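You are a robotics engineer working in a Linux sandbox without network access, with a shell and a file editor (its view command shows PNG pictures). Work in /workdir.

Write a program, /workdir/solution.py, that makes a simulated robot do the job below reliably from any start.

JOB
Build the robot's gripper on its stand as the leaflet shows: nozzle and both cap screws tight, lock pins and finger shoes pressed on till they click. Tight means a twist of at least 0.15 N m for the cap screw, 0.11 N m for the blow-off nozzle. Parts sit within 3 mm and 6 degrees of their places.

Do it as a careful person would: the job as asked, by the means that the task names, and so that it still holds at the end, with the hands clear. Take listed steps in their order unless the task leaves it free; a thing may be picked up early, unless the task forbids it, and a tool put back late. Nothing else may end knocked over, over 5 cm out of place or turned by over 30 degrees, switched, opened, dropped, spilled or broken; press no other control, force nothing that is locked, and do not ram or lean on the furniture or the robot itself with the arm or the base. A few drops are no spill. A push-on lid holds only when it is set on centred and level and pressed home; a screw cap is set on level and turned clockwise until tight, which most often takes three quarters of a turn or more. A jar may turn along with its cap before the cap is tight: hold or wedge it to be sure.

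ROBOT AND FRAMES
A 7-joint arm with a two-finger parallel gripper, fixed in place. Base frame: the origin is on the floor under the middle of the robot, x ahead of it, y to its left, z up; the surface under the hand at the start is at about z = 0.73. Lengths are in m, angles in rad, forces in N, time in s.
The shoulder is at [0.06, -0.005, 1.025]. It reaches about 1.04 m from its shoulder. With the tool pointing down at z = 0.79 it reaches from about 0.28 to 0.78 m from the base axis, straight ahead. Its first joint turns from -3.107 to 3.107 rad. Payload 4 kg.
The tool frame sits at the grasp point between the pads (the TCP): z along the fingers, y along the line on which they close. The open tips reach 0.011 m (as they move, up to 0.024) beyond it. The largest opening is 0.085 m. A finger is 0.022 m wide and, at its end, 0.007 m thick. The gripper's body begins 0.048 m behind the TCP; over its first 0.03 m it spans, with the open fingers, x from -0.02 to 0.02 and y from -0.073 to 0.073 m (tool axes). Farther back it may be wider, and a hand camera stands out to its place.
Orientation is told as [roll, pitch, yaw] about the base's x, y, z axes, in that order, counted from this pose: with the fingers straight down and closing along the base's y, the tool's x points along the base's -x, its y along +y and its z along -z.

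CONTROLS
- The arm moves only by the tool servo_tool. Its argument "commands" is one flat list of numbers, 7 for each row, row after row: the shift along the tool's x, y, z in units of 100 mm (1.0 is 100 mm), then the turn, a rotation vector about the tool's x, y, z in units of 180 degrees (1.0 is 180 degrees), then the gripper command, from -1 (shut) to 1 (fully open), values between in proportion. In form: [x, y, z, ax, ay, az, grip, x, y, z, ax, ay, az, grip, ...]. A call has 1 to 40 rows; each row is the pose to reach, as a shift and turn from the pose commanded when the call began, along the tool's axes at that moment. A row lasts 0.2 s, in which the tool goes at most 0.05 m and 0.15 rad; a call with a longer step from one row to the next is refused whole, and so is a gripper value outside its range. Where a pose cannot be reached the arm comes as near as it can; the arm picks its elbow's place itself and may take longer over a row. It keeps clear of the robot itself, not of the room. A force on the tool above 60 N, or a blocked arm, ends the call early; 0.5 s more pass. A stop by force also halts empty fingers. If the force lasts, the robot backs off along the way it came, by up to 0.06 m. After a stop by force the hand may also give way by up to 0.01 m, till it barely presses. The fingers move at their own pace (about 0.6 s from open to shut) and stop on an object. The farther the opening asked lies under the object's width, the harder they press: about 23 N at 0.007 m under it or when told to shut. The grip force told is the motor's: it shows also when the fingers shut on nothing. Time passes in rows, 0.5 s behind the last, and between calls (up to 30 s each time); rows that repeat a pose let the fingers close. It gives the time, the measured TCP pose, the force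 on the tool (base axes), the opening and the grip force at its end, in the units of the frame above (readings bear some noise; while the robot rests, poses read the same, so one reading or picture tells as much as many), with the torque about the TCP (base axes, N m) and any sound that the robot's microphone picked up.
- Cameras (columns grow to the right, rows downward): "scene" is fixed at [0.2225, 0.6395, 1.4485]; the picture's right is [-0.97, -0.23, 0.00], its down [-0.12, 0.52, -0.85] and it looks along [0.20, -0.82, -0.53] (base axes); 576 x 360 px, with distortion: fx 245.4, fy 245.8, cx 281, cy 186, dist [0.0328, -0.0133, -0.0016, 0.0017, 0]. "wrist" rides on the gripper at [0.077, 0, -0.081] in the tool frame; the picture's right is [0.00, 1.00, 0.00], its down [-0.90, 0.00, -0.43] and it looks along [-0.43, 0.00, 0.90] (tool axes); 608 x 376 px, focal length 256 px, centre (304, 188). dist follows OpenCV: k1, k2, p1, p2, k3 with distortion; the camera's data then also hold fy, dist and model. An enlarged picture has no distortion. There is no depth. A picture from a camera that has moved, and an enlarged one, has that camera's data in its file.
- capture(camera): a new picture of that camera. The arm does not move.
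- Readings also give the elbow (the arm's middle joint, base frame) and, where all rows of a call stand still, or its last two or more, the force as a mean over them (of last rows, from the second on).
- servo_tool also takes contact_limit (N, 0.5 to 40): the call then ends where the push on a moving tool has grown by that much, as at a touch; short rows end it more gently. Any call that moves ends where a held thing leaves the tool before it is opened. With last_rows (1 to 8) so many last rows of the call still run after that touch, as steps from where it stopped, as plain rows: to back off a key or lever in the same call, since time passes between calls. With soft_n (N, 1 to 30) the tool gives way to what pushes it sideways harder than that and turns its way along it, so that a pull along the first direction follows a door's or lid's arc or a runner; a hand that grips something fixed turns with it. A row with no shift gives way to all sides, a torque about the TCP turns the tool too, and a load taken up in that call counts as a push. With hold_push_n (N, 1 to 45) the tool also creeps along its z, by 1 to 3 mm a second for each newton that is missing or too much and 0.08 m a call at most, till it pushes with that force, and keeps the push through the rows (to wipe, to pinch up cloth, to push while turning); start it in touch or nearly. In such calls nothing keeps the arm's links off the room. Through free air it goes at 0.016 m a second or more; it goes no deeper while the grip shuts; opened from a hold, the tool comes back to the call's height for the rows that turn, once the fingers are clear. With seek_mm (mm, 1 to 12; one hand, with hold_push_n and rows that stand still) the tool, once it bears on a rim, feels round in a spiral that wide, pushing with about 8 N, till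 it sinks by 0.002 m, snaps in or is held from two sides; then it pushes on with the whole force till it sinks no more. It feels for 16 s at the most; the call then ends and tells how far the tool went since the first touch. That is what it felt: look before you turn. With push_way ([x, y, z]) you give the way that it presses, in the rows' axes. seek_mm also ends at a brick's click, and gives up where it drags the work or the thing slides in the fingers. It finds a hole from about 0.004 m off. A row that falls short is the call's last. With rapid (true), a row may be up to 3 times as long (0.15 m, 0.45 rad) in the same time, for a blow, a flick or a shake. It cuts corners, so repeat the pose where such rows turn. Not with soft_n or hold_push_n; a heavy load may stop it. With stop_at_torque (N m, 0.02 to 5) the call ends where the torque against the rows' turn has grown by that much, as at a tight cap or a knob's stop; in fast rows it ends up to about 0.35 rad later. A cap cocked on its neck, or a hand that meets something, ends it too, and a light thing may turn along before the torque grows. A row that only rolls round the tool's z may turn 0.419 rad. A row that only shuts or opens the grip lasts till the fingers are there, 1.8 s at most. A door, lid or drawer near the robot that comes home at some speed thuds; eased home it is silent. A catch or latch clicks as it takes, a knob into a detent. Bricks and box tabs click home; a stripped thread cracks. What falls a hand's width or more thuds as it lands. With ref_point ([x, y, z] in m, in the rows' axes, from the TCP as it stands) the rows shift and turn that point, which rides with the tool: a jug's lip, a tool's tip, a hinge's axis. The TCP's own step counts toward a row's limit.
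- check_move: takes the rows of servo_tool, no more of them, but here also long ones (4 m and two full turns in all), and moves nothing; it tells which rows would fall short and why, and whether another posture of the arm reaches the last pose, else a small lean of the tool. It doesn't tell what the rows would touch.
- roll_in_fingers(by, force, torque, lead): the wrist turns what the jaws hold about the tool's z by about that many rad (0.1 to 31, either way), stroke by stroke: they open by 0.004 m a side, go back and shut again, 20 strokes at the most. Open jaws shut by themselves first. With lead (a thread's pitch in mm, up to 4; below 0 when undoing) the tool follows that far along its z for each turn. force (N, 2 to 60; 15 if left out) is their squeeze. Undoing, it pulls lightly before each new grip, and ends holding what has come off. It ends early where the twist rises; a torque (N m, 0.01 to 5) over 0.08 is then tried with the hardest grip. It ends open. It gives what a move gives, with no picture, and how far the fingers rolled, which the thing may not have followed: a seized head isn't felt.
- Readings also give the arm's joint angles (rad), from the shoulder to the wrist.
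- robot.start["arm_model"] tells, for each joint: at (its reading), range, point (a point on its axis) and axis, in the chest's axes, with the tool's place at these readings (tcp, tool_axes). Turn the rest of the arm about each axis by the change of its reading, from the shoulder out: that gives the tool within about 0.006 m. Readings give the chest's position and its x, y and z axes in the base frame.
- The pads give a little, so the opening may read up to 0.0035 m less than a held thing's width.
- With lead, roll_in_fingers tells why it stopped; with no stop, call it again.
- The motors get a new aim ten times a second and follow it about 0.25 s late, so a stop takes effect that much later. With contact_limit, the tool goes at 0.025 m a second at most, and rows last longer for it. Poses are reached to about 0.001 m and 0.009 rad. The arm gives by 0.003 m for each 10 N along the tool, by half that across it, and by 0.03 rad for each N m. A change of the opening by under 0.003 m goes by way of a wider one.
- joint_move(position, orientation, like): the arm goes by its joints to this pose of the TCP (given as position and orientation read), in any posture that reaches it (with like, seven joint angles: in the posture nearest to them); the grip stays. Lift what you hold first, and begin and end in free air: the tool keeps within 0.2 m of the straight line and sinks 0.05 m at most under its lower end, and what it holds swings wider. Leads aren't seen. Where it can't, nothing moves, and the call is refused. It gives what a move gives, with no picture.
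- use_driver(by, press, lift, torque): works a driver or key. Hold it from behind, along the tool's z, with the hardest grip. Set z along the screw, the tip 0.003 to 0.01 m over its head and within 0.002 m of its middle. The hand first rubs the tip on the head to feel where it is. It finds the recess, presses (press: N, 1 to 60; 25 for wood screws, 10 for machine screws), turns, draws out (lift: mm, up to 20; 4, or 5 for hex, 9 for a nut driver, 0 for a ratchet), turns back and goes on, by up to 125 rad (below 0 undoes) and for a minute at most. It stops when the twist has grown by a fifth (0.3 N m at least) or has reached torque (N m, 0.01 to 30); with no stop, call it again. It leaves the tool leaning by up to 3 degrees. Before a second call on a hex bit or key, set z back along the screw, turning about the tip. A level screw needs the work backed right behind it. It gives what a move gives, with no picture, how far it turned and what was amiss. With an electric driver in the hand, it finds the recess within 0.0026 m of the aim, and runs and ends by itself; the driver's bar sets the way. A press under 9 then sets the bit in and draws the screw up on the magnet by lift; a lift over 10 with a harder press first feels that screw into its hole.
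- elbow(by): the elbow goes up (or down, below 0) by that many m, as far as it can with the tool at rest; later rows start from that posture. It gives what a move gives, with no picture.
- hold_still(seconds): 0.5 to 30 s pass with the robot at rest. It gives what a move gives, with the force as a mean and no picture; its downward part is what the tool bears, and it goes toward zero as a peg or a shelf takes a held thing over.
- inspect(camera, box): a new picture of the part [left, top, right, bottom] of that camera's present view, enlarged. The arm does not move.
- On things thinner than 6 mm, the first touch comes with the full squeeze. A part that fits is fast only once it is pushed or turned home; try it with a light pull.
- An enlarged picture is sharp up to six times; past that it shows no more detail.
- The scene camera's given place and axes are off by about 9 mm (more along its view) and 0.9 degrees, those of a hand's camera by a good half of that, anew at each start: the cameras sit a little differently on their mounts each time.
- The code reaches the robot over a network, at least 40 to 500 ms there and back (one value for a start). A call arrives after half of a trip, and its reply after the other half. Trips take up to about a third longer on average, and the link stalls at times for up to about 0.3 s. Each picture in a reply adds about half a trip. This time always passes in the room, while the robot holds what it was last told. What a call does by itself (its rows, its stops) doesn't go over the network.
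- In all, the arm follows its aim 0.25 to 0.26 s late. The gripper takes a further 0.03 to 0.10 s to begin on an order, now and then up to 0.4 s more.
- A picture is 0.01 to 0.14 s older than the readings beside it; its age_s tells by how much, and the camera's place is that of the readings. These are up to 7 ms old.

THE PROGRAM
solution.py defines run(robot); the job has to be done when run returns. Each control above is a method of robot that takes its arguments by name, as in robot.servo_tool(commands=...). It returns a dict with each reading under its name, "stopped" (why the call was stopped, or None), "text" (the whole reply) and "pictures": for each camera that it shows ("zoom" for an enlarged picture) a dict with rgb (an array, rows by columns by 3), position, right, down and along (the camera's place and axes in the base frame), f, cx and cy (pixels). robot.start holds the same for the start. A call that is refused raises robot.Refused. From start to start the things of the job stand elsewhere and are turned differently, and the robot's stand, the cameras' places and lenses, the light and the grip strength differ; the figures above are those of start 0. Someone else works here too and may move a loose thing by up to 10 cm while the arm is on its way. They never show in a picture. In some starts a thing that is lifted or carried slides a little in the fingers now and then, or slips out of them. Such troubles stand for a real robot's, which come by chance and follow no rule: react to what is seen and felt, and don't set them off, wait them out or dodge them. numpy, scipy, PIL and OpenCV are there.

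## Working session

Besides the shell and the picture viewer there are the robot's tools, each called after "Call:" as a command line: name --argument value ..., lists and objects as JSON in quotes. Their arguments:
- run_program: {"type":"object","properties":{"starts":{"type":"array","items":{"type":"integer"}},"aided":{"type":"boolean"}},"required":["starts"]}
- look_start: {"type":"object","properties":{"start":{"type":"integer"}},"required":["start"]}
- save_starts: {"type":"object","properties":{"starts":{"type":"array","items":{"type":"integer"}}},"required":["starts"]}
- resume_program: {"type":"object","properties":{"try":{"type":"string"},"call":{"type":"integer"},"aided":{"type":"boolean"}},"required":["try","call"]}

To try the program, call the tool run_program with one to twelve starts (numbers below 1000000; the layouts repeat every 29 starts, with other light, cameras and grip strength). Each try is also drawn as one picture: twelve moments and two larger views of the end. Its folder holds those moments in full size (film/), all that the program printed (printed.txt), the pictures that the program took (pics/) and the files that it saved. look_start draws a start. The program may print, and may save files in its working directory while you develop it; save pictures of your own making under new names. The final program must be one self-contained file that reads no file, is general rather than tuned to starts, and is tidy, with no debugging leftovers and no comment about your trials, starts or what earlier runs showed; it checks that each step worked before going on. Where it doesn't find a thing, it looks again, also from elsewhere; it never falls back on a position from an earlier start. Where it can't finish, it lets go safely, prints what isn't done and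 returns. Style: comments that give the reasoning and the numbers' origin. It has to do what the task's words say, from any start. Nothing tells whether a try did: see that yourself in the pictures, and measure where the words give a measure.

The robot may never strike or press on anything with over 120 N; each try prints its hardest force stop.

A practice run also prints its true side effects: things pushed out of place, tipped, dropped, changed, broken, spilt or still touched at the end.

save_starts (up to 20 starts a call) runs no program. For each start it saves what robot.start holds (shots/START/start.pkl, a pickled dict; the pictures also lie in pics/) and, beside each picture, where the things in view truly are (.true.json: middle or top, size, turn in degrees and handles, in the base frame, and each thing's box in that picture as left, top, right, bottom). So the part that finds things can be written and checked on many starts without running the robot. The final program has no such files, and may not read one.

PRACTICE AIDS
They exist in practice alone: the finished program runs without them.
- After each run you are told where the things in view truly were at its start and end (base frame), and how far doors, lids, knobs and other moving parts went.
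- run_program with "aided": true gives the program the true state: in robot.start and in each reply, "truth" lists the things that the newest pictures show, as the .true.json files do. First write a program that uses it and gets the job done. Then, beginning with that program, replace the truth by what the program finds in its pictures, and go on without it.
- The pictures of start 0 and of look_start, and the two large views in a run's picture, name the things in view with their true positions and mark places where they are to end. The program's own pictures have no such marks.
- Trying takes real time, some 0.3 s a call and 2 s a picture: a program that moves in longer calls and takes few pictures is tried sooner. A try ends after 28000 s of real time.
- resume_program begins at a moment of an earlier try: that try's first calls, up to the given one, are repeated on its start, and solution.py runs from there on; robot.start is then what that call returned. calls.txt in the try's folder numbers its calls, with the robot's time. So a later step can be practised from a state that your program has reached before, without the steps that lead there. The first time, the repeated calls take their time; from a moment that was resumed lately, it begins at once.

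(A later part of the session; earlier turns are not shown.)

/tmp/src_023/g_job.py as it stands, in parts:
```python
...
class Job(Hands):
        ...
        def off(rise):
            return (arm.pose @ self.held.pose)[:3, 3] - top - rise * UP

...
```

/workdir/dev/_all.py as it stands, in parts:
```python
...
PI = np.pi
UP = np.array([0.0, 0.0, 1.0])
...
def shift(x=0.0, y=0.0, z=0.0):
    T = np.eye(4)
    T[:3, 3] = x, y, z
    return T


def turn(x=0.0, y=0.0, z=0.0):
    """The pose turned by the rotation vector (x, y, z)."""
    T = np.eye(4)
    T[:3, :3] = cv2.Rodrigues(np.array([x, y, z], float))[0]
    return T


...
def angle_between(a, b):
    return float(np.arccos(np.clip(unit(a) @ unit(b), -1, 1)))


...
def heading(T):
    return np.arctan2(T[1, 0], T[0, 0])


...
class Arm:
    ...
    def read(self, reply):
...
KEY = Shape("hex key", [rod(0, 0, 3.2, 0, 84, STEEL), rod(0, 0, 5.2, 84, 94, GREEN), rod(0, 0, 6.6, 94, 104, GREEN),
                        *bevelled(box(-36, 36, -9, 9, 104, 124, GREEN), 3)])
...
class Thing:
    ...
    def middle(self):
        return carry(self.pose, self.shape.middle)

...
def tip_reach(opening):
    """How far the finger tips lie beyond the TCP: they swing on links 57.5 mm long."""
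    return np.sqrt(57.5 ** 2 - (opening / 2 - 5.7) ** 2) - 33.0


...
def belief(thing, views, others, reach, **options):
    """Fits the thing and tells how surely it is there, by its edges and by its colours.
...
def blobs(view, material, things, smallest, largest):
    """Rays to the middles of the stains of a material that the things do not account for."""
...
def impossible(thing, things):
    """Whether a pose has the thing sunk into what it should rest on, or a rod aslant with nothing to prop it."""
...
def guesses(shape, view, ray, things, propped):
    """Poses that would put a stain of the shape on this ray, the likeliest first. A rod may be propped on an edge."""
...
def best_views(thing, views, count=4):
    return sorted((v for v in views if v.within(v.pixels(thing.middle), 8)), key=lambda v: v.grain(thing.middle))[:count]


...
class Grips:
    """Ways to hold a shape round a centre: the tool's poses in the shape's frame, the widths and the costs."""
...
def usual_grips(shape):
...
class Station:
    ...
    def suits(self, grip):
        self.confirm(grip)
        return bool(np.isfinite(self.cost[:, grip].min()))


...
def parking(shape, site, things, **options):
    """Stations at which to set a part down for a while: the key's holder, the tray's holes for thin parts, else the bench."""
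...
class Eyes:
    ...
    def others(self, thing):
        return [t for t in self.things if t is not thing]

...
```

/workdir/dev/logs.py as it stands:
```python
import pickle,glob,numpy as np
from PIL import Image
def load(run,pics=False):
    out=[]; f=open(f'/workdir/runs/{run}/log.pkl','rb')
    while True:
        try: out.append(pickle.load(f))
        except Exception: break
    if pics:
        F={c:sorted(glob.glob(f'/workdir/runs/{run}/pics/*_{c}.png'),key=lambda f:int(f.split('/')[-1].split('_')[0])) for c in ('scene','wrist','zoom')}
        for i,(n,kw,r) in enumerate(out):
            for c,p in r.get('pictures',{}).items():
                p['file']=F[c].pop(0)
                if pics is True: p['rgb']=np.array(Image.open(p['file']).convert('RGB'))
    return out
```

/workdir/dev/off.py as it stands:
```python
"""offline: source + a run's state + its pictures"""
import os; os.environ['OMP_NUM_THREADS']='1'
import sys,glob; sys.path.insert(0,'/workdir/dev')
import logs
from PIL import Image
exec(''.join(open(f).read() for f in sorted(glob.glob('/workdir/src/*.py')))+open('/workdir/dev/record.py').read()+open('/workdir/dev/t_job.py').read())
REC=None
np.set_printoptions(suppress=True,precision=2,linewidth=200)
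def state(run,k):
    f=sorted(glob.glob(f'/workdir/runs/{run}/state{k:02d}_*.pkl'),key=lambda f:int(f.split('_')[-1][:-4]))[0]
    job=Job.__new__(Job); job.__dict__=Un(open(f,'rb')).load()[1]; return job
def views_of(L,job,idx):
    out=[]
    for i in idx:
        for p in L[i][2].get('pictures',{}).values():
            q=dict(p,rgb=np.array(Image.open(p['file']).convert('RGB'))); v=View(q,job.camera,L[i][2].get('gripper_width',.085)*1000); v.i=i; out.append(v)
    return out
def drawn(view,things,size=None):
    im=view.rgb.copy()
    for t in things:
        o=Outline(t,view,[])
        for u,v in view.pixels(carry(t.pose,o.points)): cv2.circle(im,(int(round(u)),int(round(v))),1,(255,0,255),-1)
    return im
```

```bash
cd /workdir; sed -n 262,281p runs/030_start55/trace.txt | cut -c1-200; echo ...; sed -n 305,345p runs/030_start55/trace.txt | cut -c1-200
```

```text
[507 1103s cpu86] == 9 putting the key back
[512 1113s cpu86]    . servo_tool {'contact_limit': 7} | stopped in row 6: the force on the tool changed by as much as was asked; the commanded pose now lies on the row's line, as far along as the too
[512 1113s cpu86]  lowered [ 0.4  0.4 -0.1] F [-0.5  1.1 -0.2]
[518 1121s cpu86]  measure hex key [ 176. -187.   62.] b0.07 err [67.3  6.4 53.4] dyaw -13.8 tilt 0/90
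[518 1121s cpu87]  measure hex key [ 176. -187.   62.] b0.07 err [67.8  6.5 53. ] dyaw -14.9 tilt 0/90
[518 1121s cpu87]  discover hex key
[528 1138s cpu91]  measure hex key [ 183. -257.   25.] b0.40 err [-2.2 -0.6 16. ] dyaw 0.1 tilt 110/90
[528 1138s cpu91]  measure hex key [ 183. -257.   29.] b0.42 err [-2.1 -0.7 20.5] dyaw 0.1 tilt 111/90
[528 1138s cpu95]  measure hex key [ 182. -254.    9.] b0.66 err [ 0.4  0.4 -0.2] dyaw 0.5 tilt 90/90
[528 1138s cpu96]  measure hex key [ 182. -254.    9.] b0.65 err [0.4 0.3 0. ] dyaw 0.5 tilt 90/90
[532 1149s cpu96]  measure hex key [ 182. -254.    9.] b0.65 err [0.7 0.4 0.1] dyaw 0.5 tilt 90/90
[532 1149s cpu96]  measure hex key [ 182. -254.    9.] b0.66 err [0.7 0.4 0. ] dyaw 0.5 tilt 90/90
[532 1149s cpu97]  discover hex key [ 182. -254.    9.] b0.66
[536 1155s cpu97]  measure hex key [ 182. -254.    9.] b0.63 err [ 0.5  0.3 -0. ] dyaw 0.4 tilt 90/90
[536 1155s cpu97]  measure hex key [ 182. -254.    9.] b0.63 err [0.5 0.3 0. ] dyaw 0.4 tilt 90/90
[536 1155s cpu99]  plan 28/31 w72 o84/84 c0.4/0.3 at[ 7. -4.]>42/45 w72 o84/84 c0.6/1.9 at[ 7. -4.]>22/22 w18 o30/30 c1.2/0.6 at[  0. -18.]
[545 1172s cpu99]  pick True width 72.2
[550 1182s cpu99]  lowered [-0.4 -0.8  0.7] F [-1.4 -0.1  4.7]
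[559 1196s cpu100]  measure hex key [ 340. -191.    8.] b0.67 err [-0.1  0.7 -0.8] dyaw 0.3 tilt 90/90
[559 1196s cpu100]  measure hex key [ 340. -191.    9.] b0.67 err [-0.1  0.6 -0. ] dyaw 0.4 tilt 90/90
...
[612 1340s cpu115]  measure hex key [160. 155.  62.] b0.37 err [-17.2 -49.1  53. ] dyaw -0.1 tilt 180/90
[612 1340s cpu121]  discover hex key [160. 155.  62.] b0.37
[616 1351s cpu121]  measure hex key [160. 155.  63.] b0.39 err [-17.5 -49.3  53.9] dyaw -0.2 tilt 180/90
[616 1351s cpu122]  measure hex key [160. 155.  62.] b0.36 err [-17.5 -49.   53. ] dyaw -0.3 tilt 180/90
[616 1351s cpu127]  plan NONE
[616 1351s cpu142]  plan 62/31 w72 o84/84 c2.0/1.2 at[-4. -1.]>42/45 w72 o84/84 c0.6/1.4 at[ 7. -4.]
[616 1351s cpu142]  rescue 10/10 w6 o20/18 c0.0/0.1 at[ -3. -12.]
[626 1386s cpu142]  pick False width 20.2
[630 1391s cpu143]  measure hex key [160. 155.  64.] b0.38 err [-17.7 -49.6  54.7] dyaw -0.2 tilt 180/90
[630 1391s cpu143]  measure hex key [160. 155.  62.] b0.35 err [-17.3 -49.   53. ] dyaw -0.1 tilt 180/90
[630 1391s cpu148]  discover hex key
[636 1403s cpu154]  discover hex key
[684 1484s cpu163]  measure hex key [110. 173.  10.] b0.53 err [0.7 0.4 0.8] dyaw -0.5 tilt 96/90
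[684 1484s cpu163]  measure hex key [113. 172.  17.] b0.51 err [-0.4 -2.   7.8] dyaw -0.4 tilt 90/90
[684 1484s cpu167]  discover hex key [113. 172.  17.] b0.51
[688 1493s cpu168]  measure hex key [110. 173.   9.] b0.74 err [ 0.9  0.3 -0.5] dyaw -0.2 tilt 90/90
[688 1493s cpu168]  measure hex key [110. 173.   9.] b0.72 err [ 0.9  0.3 -0. ] dyaw -0.1 tilt 90/90
[688 1493s cpu169]  plan NONE
[688 1493s cpu180]  plan 45/45 w72 o84/84 c0.8/1.9 at[ 7. -4.]>22/22 w18 o30/30 c1.2/0.6 at[  0. -18.]
[688 1493s cpu180]  rescue 11/10 w6 o15/18 c0.0/0.4 at[-0. -4.]
[696 1519s cpu180]  pick True width 6.2
[700 1532s cpu180]  lowered [ 0.1 -0.7 -0.9] F [0.4 0.3 4.4]
[707 1543s cpu181]  measure hex key [ 341. -190.    9.] b0.69 err [0.8 0.7 0.5] dyaw -0.2 tilt 90/90
[707 1543s cpu181]  measure hex key [ 341. -190.    9.] b0.70 err [0.9 0.9 0. ] dyaw -0.3 tilt 90/90
[707 1543s cpu182]  plan 45/45 w72 o84/84 c0.8/1.9 at[ 7. -4.]>22/22 w18 o30/30 c1.2/0.6 at[  0. -18.]
[714 1559s cpu182]  pick True width 72.0
[716 1572s cpu183]    . servo_tool {'contact_limit': 2} | stopped in row 19: the force on the tool changed by as much as was asked; the commanded pose now lies on the row's line, as far along as the t
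[717 1573s cpu183]  press 2 None z 27.9 F [0.3 0.  3.2]
[719 1574s cpu183]  tip [ 0.1 -0.1 -0.1] 0.1deg err [ 1.   0.7 -0. ] dyaw 0.1 tilt 0/0
[726 1592s cpu183]  lowered [ 0.2 -1.1  0.1] F [-0.9 -0.1  3.8]
[735 1606s cpu184]  measure hex key [228. 133.  66.] b0.80 err [1.1 2.1 0.1] dyaw 0.1 tilt 3/2
[735 1606s cpu184]  measure hex key [229. 133.  66.] b0.79 err [1.  2.1 0.1] dyaw 0.1 tilt 3/2
[735 1606s cpu184]  plan 24/22 w18 o30/30 c0.3/0.6 at[  0. -18.]
[742 1618s cpu184]  pick True width 17.9
[744 1628s cpu185]    . servo_tool {'contact_limit': 2} | stopped in row 18: the force on the tool changed by as much as was asked; the commanded pose now lies on the row's line, as far along as the t
[745 1630s cpu185]  press 2 None z 27.8 F [-0.3  0.4  2. ]
[747 1631s cpu185]  tip [ 0.1  0.  -0.3] 0.0deg err [0.8 1.1 0.3] dyaw 0.2 tilt 0/1
[753 1648s cpu185]  lowered [0.7 0.5 1.2] F [-1.9  1.5  6.6]
[760 1659s cpu186]  measure hex key [231. 133.  67.] b0.68 err [ 0.3 -0.   1.1] dyaw 0.1 tilt 0/0
[760 1659s cpu186]  measure hex key [230. 133.  66.] b0.74 err [ 0.4  0.3 -0. ] dyaw 0.1 tilt 0/0
[764 1665s cpu186]  measure adapter plate [16. -1. 46.] b0.62 err [ 0.5  1.  -1.3] dyaw 0.3 tilt 0/0
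```

```bash
cd /workdir; cat dev/e7.py; python3 dev/e7.py 030_start31 030_start35 030_start42 2>&1 | cut -c1-260 | head -90
```

```text
"""compact key stage summary"""
import re,sys,numpy as np
def vec(s): return np.array([float(x) for x in s.split()])
for run in sys.argv[1:]:
    print('---',run); o=''; pokes=[]; inside=False
    for l in open(f'/workdir/runs/{run}/trace.txt',errors='ignore'):
        m=re.match(r'\[(\d+) (\d+)s cpu\d+\]\s+(.*)',l)
        if not m: continue
        n,t,x=m.groups()
        if x.startswith('=='): inside=x.split()[1]=='8'
        if not inside: continue
        if x.startswith('poke'): pokes.append(vec(re.search(r'\[(.*)\]',x)[1]))
        elif x.startswith('entered'):
            p=pokes[-1] if pokes else np.zeros(3); f=pokes[0]-p if pokes else p
            o+=f' {len(pokes)}({p[0]:.1f},{p[1]:.1f}'+(f'|{f[0]:.1f},{f[1]:.1f})' if len(pokes)>1 else ')'); pokes=[]
        elif x.startswith('NOT in'): o+=f' NOT{len(pokes)}({pokes[0][0]:.1f},{pokes[0][1]:.1f},z{pokes[0][2]:.0f})' if pokes else ' NOT0'; pokes=[]
        elif x.startswith('plan') or x.startswith('rescue'): o+=f'\n [{n}] '+re.sub(r' c[0-9./]*| o\d+/\d+','',x)
        elif x.startswith('tip ') or x.startswith('screw '): o+=f'\n [{n}] '+re.sub(r'\s+',' ',x)
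        elif x.startswith('range'): o+=' '+x
        elif x.startswith('!!'): o+='\n '+x.split('Trouble:')[-1]
        elif x.startswith('driven'): o+=' DRIVEN'
    print(o)
--- 030_start31

 [229] plan 8/8 w72 at[  0. -18.]
 [242] tip [-0.5 0.4 0.1] 0.3deg err [ 0.6 -0.3 -0.1] dyaw -0.6 tilt 0/0 range 308.3
 [244] screw [-0.9 2.2] err [-0.1 1.8 0.5] tilt 0/0 NOT8(-67.5,-2.2,z78)
 [283] tip [-0.1 -0.1 -0.1] 0.1deg err [ 0.8 -0.6 0.5] dyaw 0.3 tilt 0/0
 [285] screw [-0.1 1. ] err [-0.2 2.7 1.5] tilt 0/0 NOT21(-67.2,3.8,z76)
  the key does not go into the screw
 [360] tip [-0.4 -0.1 -0.1] 0.2deg err [ 0.3 -0.4 -0.4] dyaw 0.1 tilt 0/0
 [387] plan 4/0 w72 at[  0. -18.]
 [400] tip [-3.6 1.1 0.1] 1.9deg err [ 0.5 -1.2 -0.5] dyaw 0.0 tilt 2/2 range 308.3
 [402] screw [ 0.3 -0.2] err [ 0.8 -0.5 -0.2] tilt 0/0 1(-65.0,1.3) 1(-65.1,1.9) 1(-65.4,1.8) 1(-65.5,1.6) 1(-65.8,1.9) 2(-65.4,2.0|0.3,1.1) DRIVEN range 308.3
 [444] screw [-1.1 -0.2] err [ 0.3 -0.3 0.5] tilt 0/0 1(66.6,-2.0) 1(66.2,-2.0) 1(66.0,-2.1) 1(66.4,-1.9) 1(66.3,-1.9) 1(66.3,-1.8) 1(66.3,-1.1) 1(66.3,-0.1) DRIVEN
--- 030_start35

 [286] plan 8/8 w72 at[  0. -18.]
 [298] tip [-0.1 0.8 -0.1] 0.4deg err [-0.3 0. 0.9] dyaw -0.2 tilt 0/0 range 308.3
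 [300] screw [-0.3 0.2] err [-1.1 -0.2 0.2] tilt 0/0 1(-66.2,1.4) NOT1(-66.5,1.5,z82)
 [314] tip [ 2. -0.6 5.8] 1.4deg err [-0.9 -0.2 0.1] dyaw 0.0 tilt 1/2
 [316] screw [0.1 0.1] err [-1. -0.1 -0.9] tilt 0/0 2(-65.9,1.6|-0.5,4.6) 1(-66.2,1.5) 1(-66.0,1.4) 1(-66.2,1.5) 1(-65.8,1.8) NOT7(-66.6,2.1,z72)
 [378] tip [ 7.2 -0. 1.5] 3.7deg err [0.1 0.1 0.2] dyaw 0.2 tilt 4/5
 [380] screw [0. 0.] err [-1. -0.1 -0.2] tilt 0/0 21(-64.4,4.7|-2.5,0.1)
 [451] tip [-0.1 0.1 4.8] 0.1deg err [ 0.4 -0.1 0. ] dyaw 0.3 tilt 0/2
 [453] screw [-0.9 0.3] err [-1.9 0.2 4.1] tilt 0/0 2(-65.9,1.1|-0.7,4.0) DRIVEN range 308.3
 [465] screw [-0.2 0.3] err [-1. -0.1 0.1] tilt 0/0 1(65.9,-2.3) 1(65.9,-1.6) 1(66.0,-1.1) 1(66.0,-0.5) 1(65.8,0.2) 1(66.0,0.2) NOT6(66.4,1.3,z73)
 [521] tip [ 0.3 -0. 6.7] 0.3deg err [ 0.4 -0.1 0.4] dyaw -0.3 tilt 1/2
  the key has slid to the finger tips
 [527] tip [ 0. -0. -0.1] 0.0deg err [ 0.6 -0. 0.1] dyaw -0.3 tilt 0/1
 [550] plan 8/8 w72 at[  0. -18.]
 [564] tip [-0.6 -1.1 -0. ] 0.6deg err [-0.5 -0.2 0.3] dyaw -0.2 tilt 0/1 range 308.3
 [566] screw [-0.3 0.6] err [-0.4 -0.1 -0.1] tilt 0/0 1(66.4,0.4) 1(66.2,0.3) DRIVEN
--- 030_start42

 [273] plan 15/15 w72 at[ -0. -18.]
 [287] tip [-0. -0.2 -0.2] 0.1deg err [-0.5 -1. 0.5] dyaw 0.0 tilt 0/0 range 308.3
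 [289] screw [0.2 0.2] err [-0.3 -1.6 -0.2] tilt 0/0 NOT1(-64.7,1.1,z81)
 [297] tip [ 6.6 0.6 10.3] 4.6deg err [-0.6 -1. -0.6] dyaw -0.5 tilt 5/5
 [299] screw [1.2 2.3] err [ 0.9 0.6 -0.2] tilt 0/0 6(-66.7,0.4|-1.2,6.3) 1(-65.7,2.5)
 [331] tip [-0.8 0.2 5.8] 0.2deg err [-0.3 -1.6 -0.3] dyaw 0.2 tilt 1/1
  the key has slid to the finger tips
 [337] tip [ 0.1 -0. -0.2] 0.0deg err [ 0.4 -1. 0.9] dyaw 0.2 tilt 0/0
 [369] plan 15/15 w72 at[ -0. -18.]
 [383] tip [4.3 0.1 8.3] 3.1deg err [ 0.3 -1.7 -0.4] dyaw -0.1 tilt 3/3 range 308.3
 [385] screw [1.8 2. ] err [ 1.2 0.4 -0.9] tilt 0/0 2(-67.3,2.1|-0.2,0.6) 1(-65.7,2.7) 2(-65.9,2.2|1.3,1.9)
 [415] tip [-0. 0.4 -0.2] 0.2deg err [ 0.2 -1. -0.1] dyaw -0.2 tilt 0/1
 [417] screw [-1.1 -2.1] err [ 0.1 -1.7 -1.2] tilt 0/0 2(-66.5,2.4|1.4,6.0) 2(-66.0,2.7|-0.7,0.4) 4(-65.7,2.8|1.2,0.7) DRIVEN range 308.3
 [453] screw [0.7 0.1] err [ 0.1 -1.2 0. ] tilt 0/0 1(65.2,-1.3) NOT1(65.0,-1.1,z80)
 [467] tip [ 1.7 -0.3 4.2] 1.3deg err [ 0.9 -1.7 0.2] dyaw 0.0 tilt 1/2
 [469] screw [-0.2 0. ] err [-0.2 -1.2 -1. ] tilt 0/0 3(65.5,-1.4|-0.2,4.3) 1(65.7,-1.5) 1(65.9,-1.1) NOT1(64.9,-0.6,z76)
 [501] tip [1.2 0.2 3.2] 0.9deg err [ 1.2 -1.8 -0.2] dyaw 0.2 tilt 1/2
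  the key has slid to the finger tips
 [507] tip [-0. 0. 0.] 0.0deg err [ 0.6 -1.8 0.2] dyaw -0.2 tilt 0/1
 [529] plan 15/15 w72 at[ -0. -18.]
 [542] tip [ 5.9 -0.1 5.3] 3.5deg err [ 0.1 -1.2 0.3] dyaw 0.1 tilt 3/4 range 308.3
 [544] screw [0.3 0.2] err [-0.3 -0.9 -0.1] tilt 0/0 1(66.0,-0.1) 1(65.6,1.4) 1(65.5,2.4) 1(66.0,3.1) DRIVEN
```

```bash
cd /workdir; python3 dev/e7.py 030_start55 | cut -c1-260; sed -n 250,264p runs/030_start55/trace.txt | cut -c1-200; cat dev/e1.py | head -40; grep -c . runs/030_start55/calls.txt
```

```text
--- 030_start55

 [253] plan 8/8 w72 at[  0. -18.]
 [266] tip [-0.3 1.2 0.2] 0.6deg err [0.3 0.4 0.5] dyaw -0.2 tilt 1/1 range 308.3
 [268] screw [0.1 0.2] err [ 1.1 0.4 -0. ] tilt 0/0 1(-65.9,-0.2) NOT1(-66.0,-0.6,z80)
 [282] tip [ 2.2 -0.9 4.3] 1.5deg err [ 0.4 0.4 -0.2] dyaw 0.2 tilt 2/2
 [284] screw [-0. 0.2] err [ 0. 0.6 -1. ] tilt 0/0 2(-65.9,0.0|-0.2,4.9) 1(-65.8,0.2) 1(-66.1,0.0) 1(-66.3,-0.1) 1(-66.4,-0.5) 1(-66.4,-0.9) 1(-66.3,-1.1) DRIVEN range 308.3
 [332] screw [-0.6 0.6] err [-0. 0.8 -0. ] tilt 0/0 1(65.8,0.6) 1(65.2,-0.1) 1(65.6,0.1) 1(65.5,0.2) NOT8(65.2,0.3,z74)
 [385] tip [ 7.5 -0. 5.2] 4.0deg err [ 1.1 1.3 -0.5] dyaw 0.1 tilt 4/5
 [387] screw [-0.9 0.3] err [1.1 1. 0. ] tilt 0/0 4(65.7,0.0|-1.4,3.0) 1(65.5,-0.3) NOT1(64.0,0.0,z74)
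 [416] tip [ 0.4 -0. 3.3] 0.3deg err [ 1.5 0.8 -0.2] dyaw 0.0 tilt 0/2
 [418] screw [-0.4 -0.2] err [ 0.7 0.9 -0.5] tilt 0/0 9(65.5,-0.3|-1.4,3.8) NOT8(63.6,-0.8,z70)
 [477] tip [0.5 0. 0. ] 0.2deg err [ 1.2 0.8 -0.5] dyaw 0.2 tilt 0/1
 [479] screw [-0.5 0. ] err [ 1.2 0.9 -0.7] tilt 0/0 8(65.8,-1.3|-1.9,3.8) DRIVEN
[496 1084s cpu86]    . servo_tool {'contact_limit': 4} | stopped in row 6: the force on the tool changed by as much as was asked; the commanded pose now lies on the row's line, as far along as the too
[496 1084s cpu86]   poke [63.  -1.8 70.3]
[499 1088s cpu86]    . servo_tool {'contact_limit': 4} | stopped in row 7: the force on the tool changed by as much as was asked; the commanded pose now lies on the row's line, as far along as the too
[499 1088s cpu86]   poke [64.5 -2.9 70.2]
[502 1093s cpu86]    . servo_tool {'contact_limit': 4} | stopped in row 11: the force on the tool changed by as much as was asked; the commanded pose now lies on the row's line, as far along as the to
[502 1093s cpu86]   poke [65.8 -1.3 65.5]
[502 1093s cpu86]  entered [ 0.  -0.1 -3.6] F [ 1.7 -1.1  1.7] top 69.1
[503 1096s cpu86]    . servo_tool {'stop_at_torque': 0.12} | stopped in row 15: the torque grew by the amount asked; the commanded pose is now the measured one 
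[503 1096s cpu86]   stroke 0.1 38 yaw 122.7 tq [-0.01, 0.03, -0.01] F [-0.6  0.3  0. ]
[505 1100s cpu86]    . servo_tool {'stop_at_torque': 0.24} | stopped in row 11: the torque grew by the amount asked; the commanded pose is now the measured one 
[505 1100s cpu86]   stroke 0.2 37 yaw 116.7 tq [0.03, 0.05, 0.05] F [ 0.5 -0.6 -0.9]
[507 1103s cpu86]  driven
[507 1103s cpu86] == 9 putting the key back
[512 1113s cpu86]    . servo_tool {'contact_limit': 7} | stopped in row 6: the force on the tool changed by as much as was asked; the commanded pose now lies on the row's line, as far along as the too
[512 1113s cpu86]  lowered [ 0.4  0.4 -0.1] F [-0.5  1.1 -0.2]
import sys; sys.path.insert(0,'dev')
from logs import *
np.set_printoptions(suppress=True,precision=1,linewidth=250)
run=sys.argv[1]; L=load(run); a,b=int(sys.argv[2]),int(sys.argv[3]); names=sys.argv[4].split(',') if len(sys.argv)>4 else ['key','screw']
for i,(n,kw,r) in enumerate(L):
    if a<=i<=b:
        if 'position' not in r: print(i,n); continue
        p=np.array(r['position'])*1000
        T=sorted((x for x in r.get('truth',[]) if x['name'].split()[-1] in names),key=lambda x:np.linalg.norm((np.array(x['centre'])*1000-p)[:2]))[:2]; T.sort(key=lambda x:x['name'])
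        print(i,len(kw.get('commands',[]))//7 or n,*[f'{k[:4]}{v}' for k,v in kw.items() if k not in('commands','push_way','camera','box')],f"t{r['time']:.0f}",*p.round(1),'|',*np.degrees(r['orientation']).round().astype(int),'F',*np.round(r.get('contact_force')).astype(int),f"w{r['gripper_width']*1000:.1f}",'STOP' if r['stopped'] else '',*[l for l in r['text'].split('\n') if l.startswith('heard')],*[f"| {x['name'].split()[-1]} {' '.join(str(round(c*1000)) for c in x['centre'])} y{x['yaw']:.0f} t{x['tilt']}" for x in T])
1055
```

```bash
cd /workdir; python3 dev/e1.py 030_start55 503 516 key | cut -c1-200; cat > dev/q10.py <<'EOF'
exec(open('/workdir/dev/off.py').read())
run='030_start55'; job=state(run,8); o=job.others(job.key); L=logs.load(run)
G=usual_grips(KEY)
for t in o: print(t.shape.name,t.middle.round())
for lean in (8,12,15,20):
  for slide in (0,13):
    g=shift(0,0,114)@turn(z=PI/2)@turn(y=np.radians(lean)+PI)@shift(0,0,18-slide-tip_reach(72))
    gr=Grips((0,0,114),[g],[72],[0.])
    st=parking(KEY,job,o,grips=gr)
    print(lean,slide,round(g[2,0],2),[round(float(s.cost.min()),1) for s in st],[s.suits(0) for s in st])
EOF
python3 dev/q10.py
```

```text
503 38 stop0.12 t1096 614.7 -68.8 919.4 | 0 2 -147 F -1 0 0 w72.0 STOP | key 612 -71 857 y-57 t1
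504 1 t1097 614.1 -70.9 919.2 | 0 3 -143 F 0 0 0 w72.0  | key 612 -72 857 y-53 t1
505 37 stop0.24 t1100 614.6 -70.3 919.2 | 0 2 -153 F 0 -1 -1 w72.0 STOP | key 612 -71 857 y-63 t1
506 1 t1100 614.5 -70.2 919.7 | 0 2 -149 F -1 0 0 w72.0  | key 612 -71 858 y-59 t1
507 8 t1103 614.0 -70.1 948.7 | 0 2 -149 F 0 0 -1 w72.0  | key 612 -72 887 y-59 t1
508 17 t1107 426.0 -185.4 875.2 | 0 2 166 F 1 0 0 w72.0  | key 423 -185 813 y-104 t1
509 3 cont5 t1108 426.4 -185.7 859.8 | 0 2 166 F 0 -1 0 w72.0  | key 424 -185 798 y-104 t1
510 3 cont5 t1109 426.4 -185.7 860.2 | 0 2 166 F 0 0 0 w72.0  | key 424 -185 798 y-104 t1
511 3 cont5 t1110 426.8 -184.5 859.0 | 0 2 166 F 0 0 -1 w72.0  | key 424 -184 797 y-104 t1
512 6 cont7 t1113 427.0 -184.9 854.1 | 0 2 166 F 0 1 0 w72.0 STOP | key 424 -184 792 y-104 t1
513 1 t1114 427.0 -184.9 854.0 | 0 2 166 F 0 1 0 w84.8  | key 418 -184 792 y-104 t6
514 4 cont15 t1116 425.3 -185.0 899.6 | 0 2 166 F -1 0 -1 w84.8  | key 361 -187 739 y-91 t90
515 7 t1118 380.9 -161.4 948.4 | 0 17 153 F 0 0 0 w84.8  | key 361 -187 739 y-91 t90
516 inspect
stand [615. -19. 755.]
leaflet [899.   2. 860.]
tray [605. 236. 744.]
key holder [ 748. -234.  747.]
nozzle [653. 170. 789.]
finger shoe [607. 215. 768.]
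finger shoe [641. 261. 768.]
jaw sensor [523. -44. 752.]
jaw sensor [725. 275. 752.]
lock pin [401. 287. 748.]
lock pin [512. 288. 748.]
finger [ 743. -364.  758.]
finger [ 603. -404.  758.]
adapter plate [616. -21. 777.]
dowel [605.  33. 787.]
dowel [605. -43. 787.]
gripper body [605.  -5. 810.]
cap screw [615.  61. 794.]
cap screw [616. -71. 794.]
8 0 0.14 [0.1, inf, inf, inf, inf, inf, inf, 1.1] [True, False, False, False, False, False, False, True]
8 13 0.14 [0.1, inf, inf, inf, inf, inf, inf, 1.1] [True, False, False, False, False, False, False, True]
12 0 0.21 [0.1, 1.5, inf, inf, inf, inf, inf, 1.1] [True, True, False, False, False, False, False, True]
12 13 0.21 [0.1, 1.6, inf, inf, inf, inf, inf, 1.1] [True, True, False, False, False, False, False, True]
15 0 0.26 [0.1, 1.4, inf, inf, inf, inf, 1.7, 1.1] [True, True, False, False, False, False, True, True]
15 13 0.26 [0.1, 1.4, inf, inf, inf, inf, inf, 1.1] [True, True, False, False, False, False, False, True]
20 0 0.34 [0.1, 1.3, inf, inf, inf, inf, 1.6, 1.2] [True, True, False, False, False, False, True, True]
20 13 0.34 [0.1, 1.3, inf, inf, inf, inf, 1.6, 1.2] [True, True, False, False, False, False, True, True]
```

```bash
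cd /workdir; cat dev/pic.py | head -20; python3 dev/pic.py /tmp/a.png 030_start55:574 030_start55:587 030_start55:719 030_start55:747 030_start55:602 030_start55:612
```

```text
"""pic.py out run:call run:call ... -> montage of the pictures of these calls"""
import sys; sys.path.insert(0,'/workdir/dev')
from logs import *
import cv2
ims=[]; C={}
for a in sys.argv[2:]:
    run,k=a.split(':'); L=C.get(run) or load(run,'names'); C[run]=L
    for p in L[int(k)][2].get('pictures',{}).values():
        im=cv2.imread(p['file']); s=min(400/im.shape[1],330/im.shape[0]); im=cv2.resize(im,None,fx=s,fy=s,interpolation=cv2.INTER_AREA if s<1 else cv2.INTER_CUBIC)
        c=np.zeros((330,400,3),np.uint8); c[:im.shape[0],:im.shape[1]]=im; cv2.putText(c,a.split('start')[-1],(4,16),0,0.55,(0,255,255),1); ims.append(c)
n=min(len(ims),3 if len(ims)!=4 else 2); ims+=[ims[0]*0]*(-len(ims)%n)
cv2.imwrite(sys.argv[1],np.vstack([np.hstack(ims[i:i+n]) for i in range(0,len(ims),n)]))
```

View /tmp/a.png

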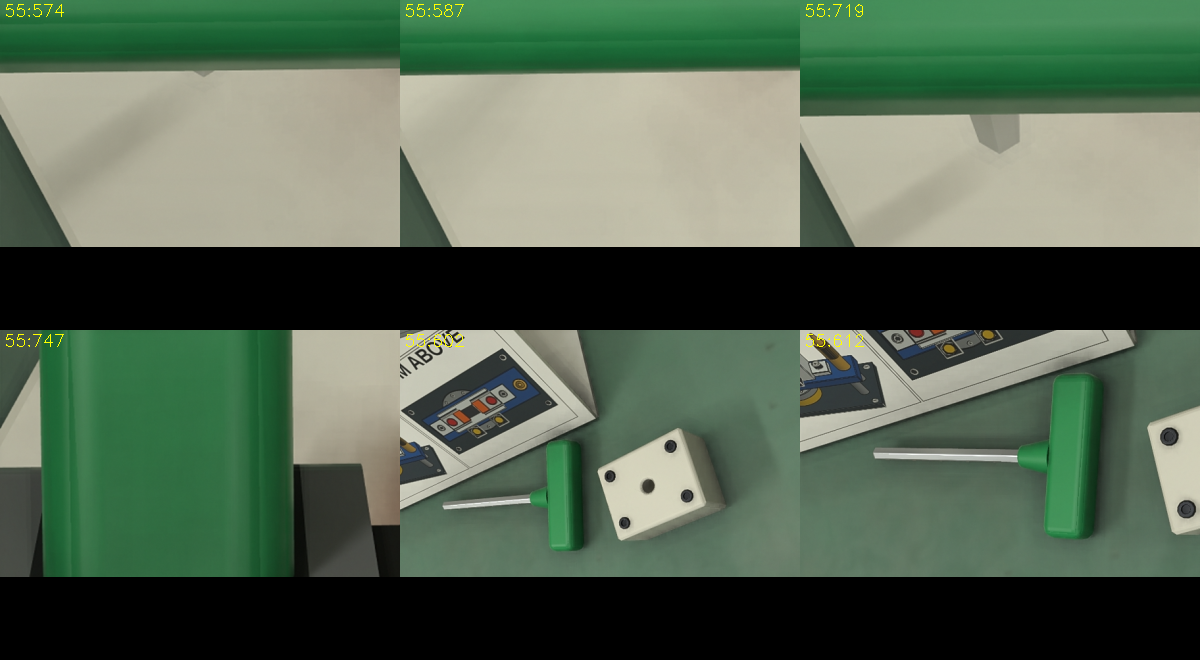

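```bash
cd /workdir; cat > dev/q10.py <<'EOF'
exec(open('/workdir/dev/off.py').read())
run='030_start55'; job=state(run,8); o=job.others(job.key); L=logs.load(run)
V_=views_of(L,job,range(609,613)); print([v.i for v in V_])
tr=[x for x in L[612][2]['truth'] if 'key' in x['name']]; print(tr)
for v in V_:
    for ray,size,cut in blobs(v,GREEN,o,300,7500):
        print(v.i,size,cut)
        for pose in guesses(KEY,v,ray,o,True):
            t=Thing(KEY,pose); m=t.middle.copy(); tilt=0.1 if abs(pose[2,:3]).max()<0.9 else .002
            b=belief(t,best_views(t,V_),o,3+KEY.radius/8,leeway=(20,20,4,tilt,tilt,1))
            print('  ',m.round(),round(np.degrees(angle_between(pose[:3,2],UP))),round(np.degrees(heading(pose))),'->',t.middle.round(),round(b,2),impossible(t,o))
print(o[1].pose.round(2), o[1].belief)
EOF
python3 dev/q10.py
```

```text
Traceback (most recent call last):
  File "/workdir/dev/q10.py", line 3, in <module>
    V_=views_of(L,job,range(609,613)); print([v.i for v in V_])
  File "<string>", line 16, in views_of
KeyError: 'file'
```

```bash
cd /workdir; sed -i "s/L=logs.load(run)/L=logs.load(run,'names')/" dev/q10.py; python3 dev/q10.py
```

```text
[610, 612]
[{'name': 't-handle hex key', 'centre': [0.788, -0.115, 0.739], 'size': [0.072, 0.018, 0.124], 'yaw': -18.0, 'tilt': 90, 'foot_top_z': [0.73, 0.748]}]
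610 1923.8679829763885 False
   [ 790. -168.  792.] 0 165 -> [ 794. -173.  783.] 0.0 True
   [ 790. -168.  792.] 0 -15 -> [ 794. -173.  783.] 0.0 True
   [ 773. -163.  792.] 180 165 -> [ 771. -163.  791.] 0.33 False
   [ 773. -163.  792.] 180 -15 -> [ 771. -163.  791.] 0.33 False
   [ 791. -125.  757.] 108 -30 -> [ 789. -116.  750.] 0.5 True
   [ 787. -124.  757.] 108 -15 -> [ 789. -116.  750.] 0.49 True
612 2043.029252078042 False
   [ 784. -122.  753.] 72 -15 -> [ 789. -117.  725.] 0.52 True
   [ 759. -202.  757.] 108 165 -> [ 757. -210.  753.] 0.41 False
   [ 771. -167.  792.] 180 165 -> [ 771. -164.  793.] 0.39 False
   [ 771. -167.  792.] 180 -15 -> [ 771. -164.  793.] 0.39 False
   [ 750. -200.  757.] 108 150 -> [ 757. -210.  753.] 0.42 False
   [ 753. -200.  737.] 87 150 -> [ 748. -204.  736.] 0.19 False
   [ 773. -206.  737.] 87 180 -> [ 768. -212.  736.] 0.2 False
[[ -0.08   0.89   0.45 827.18]
 [ -1.    -0.07  -0.04   7.93]
 [ -0.    -0.45   0.89 729.93]
 [  0.     0.     0.     1.  ]] 0.7331016661259346
```

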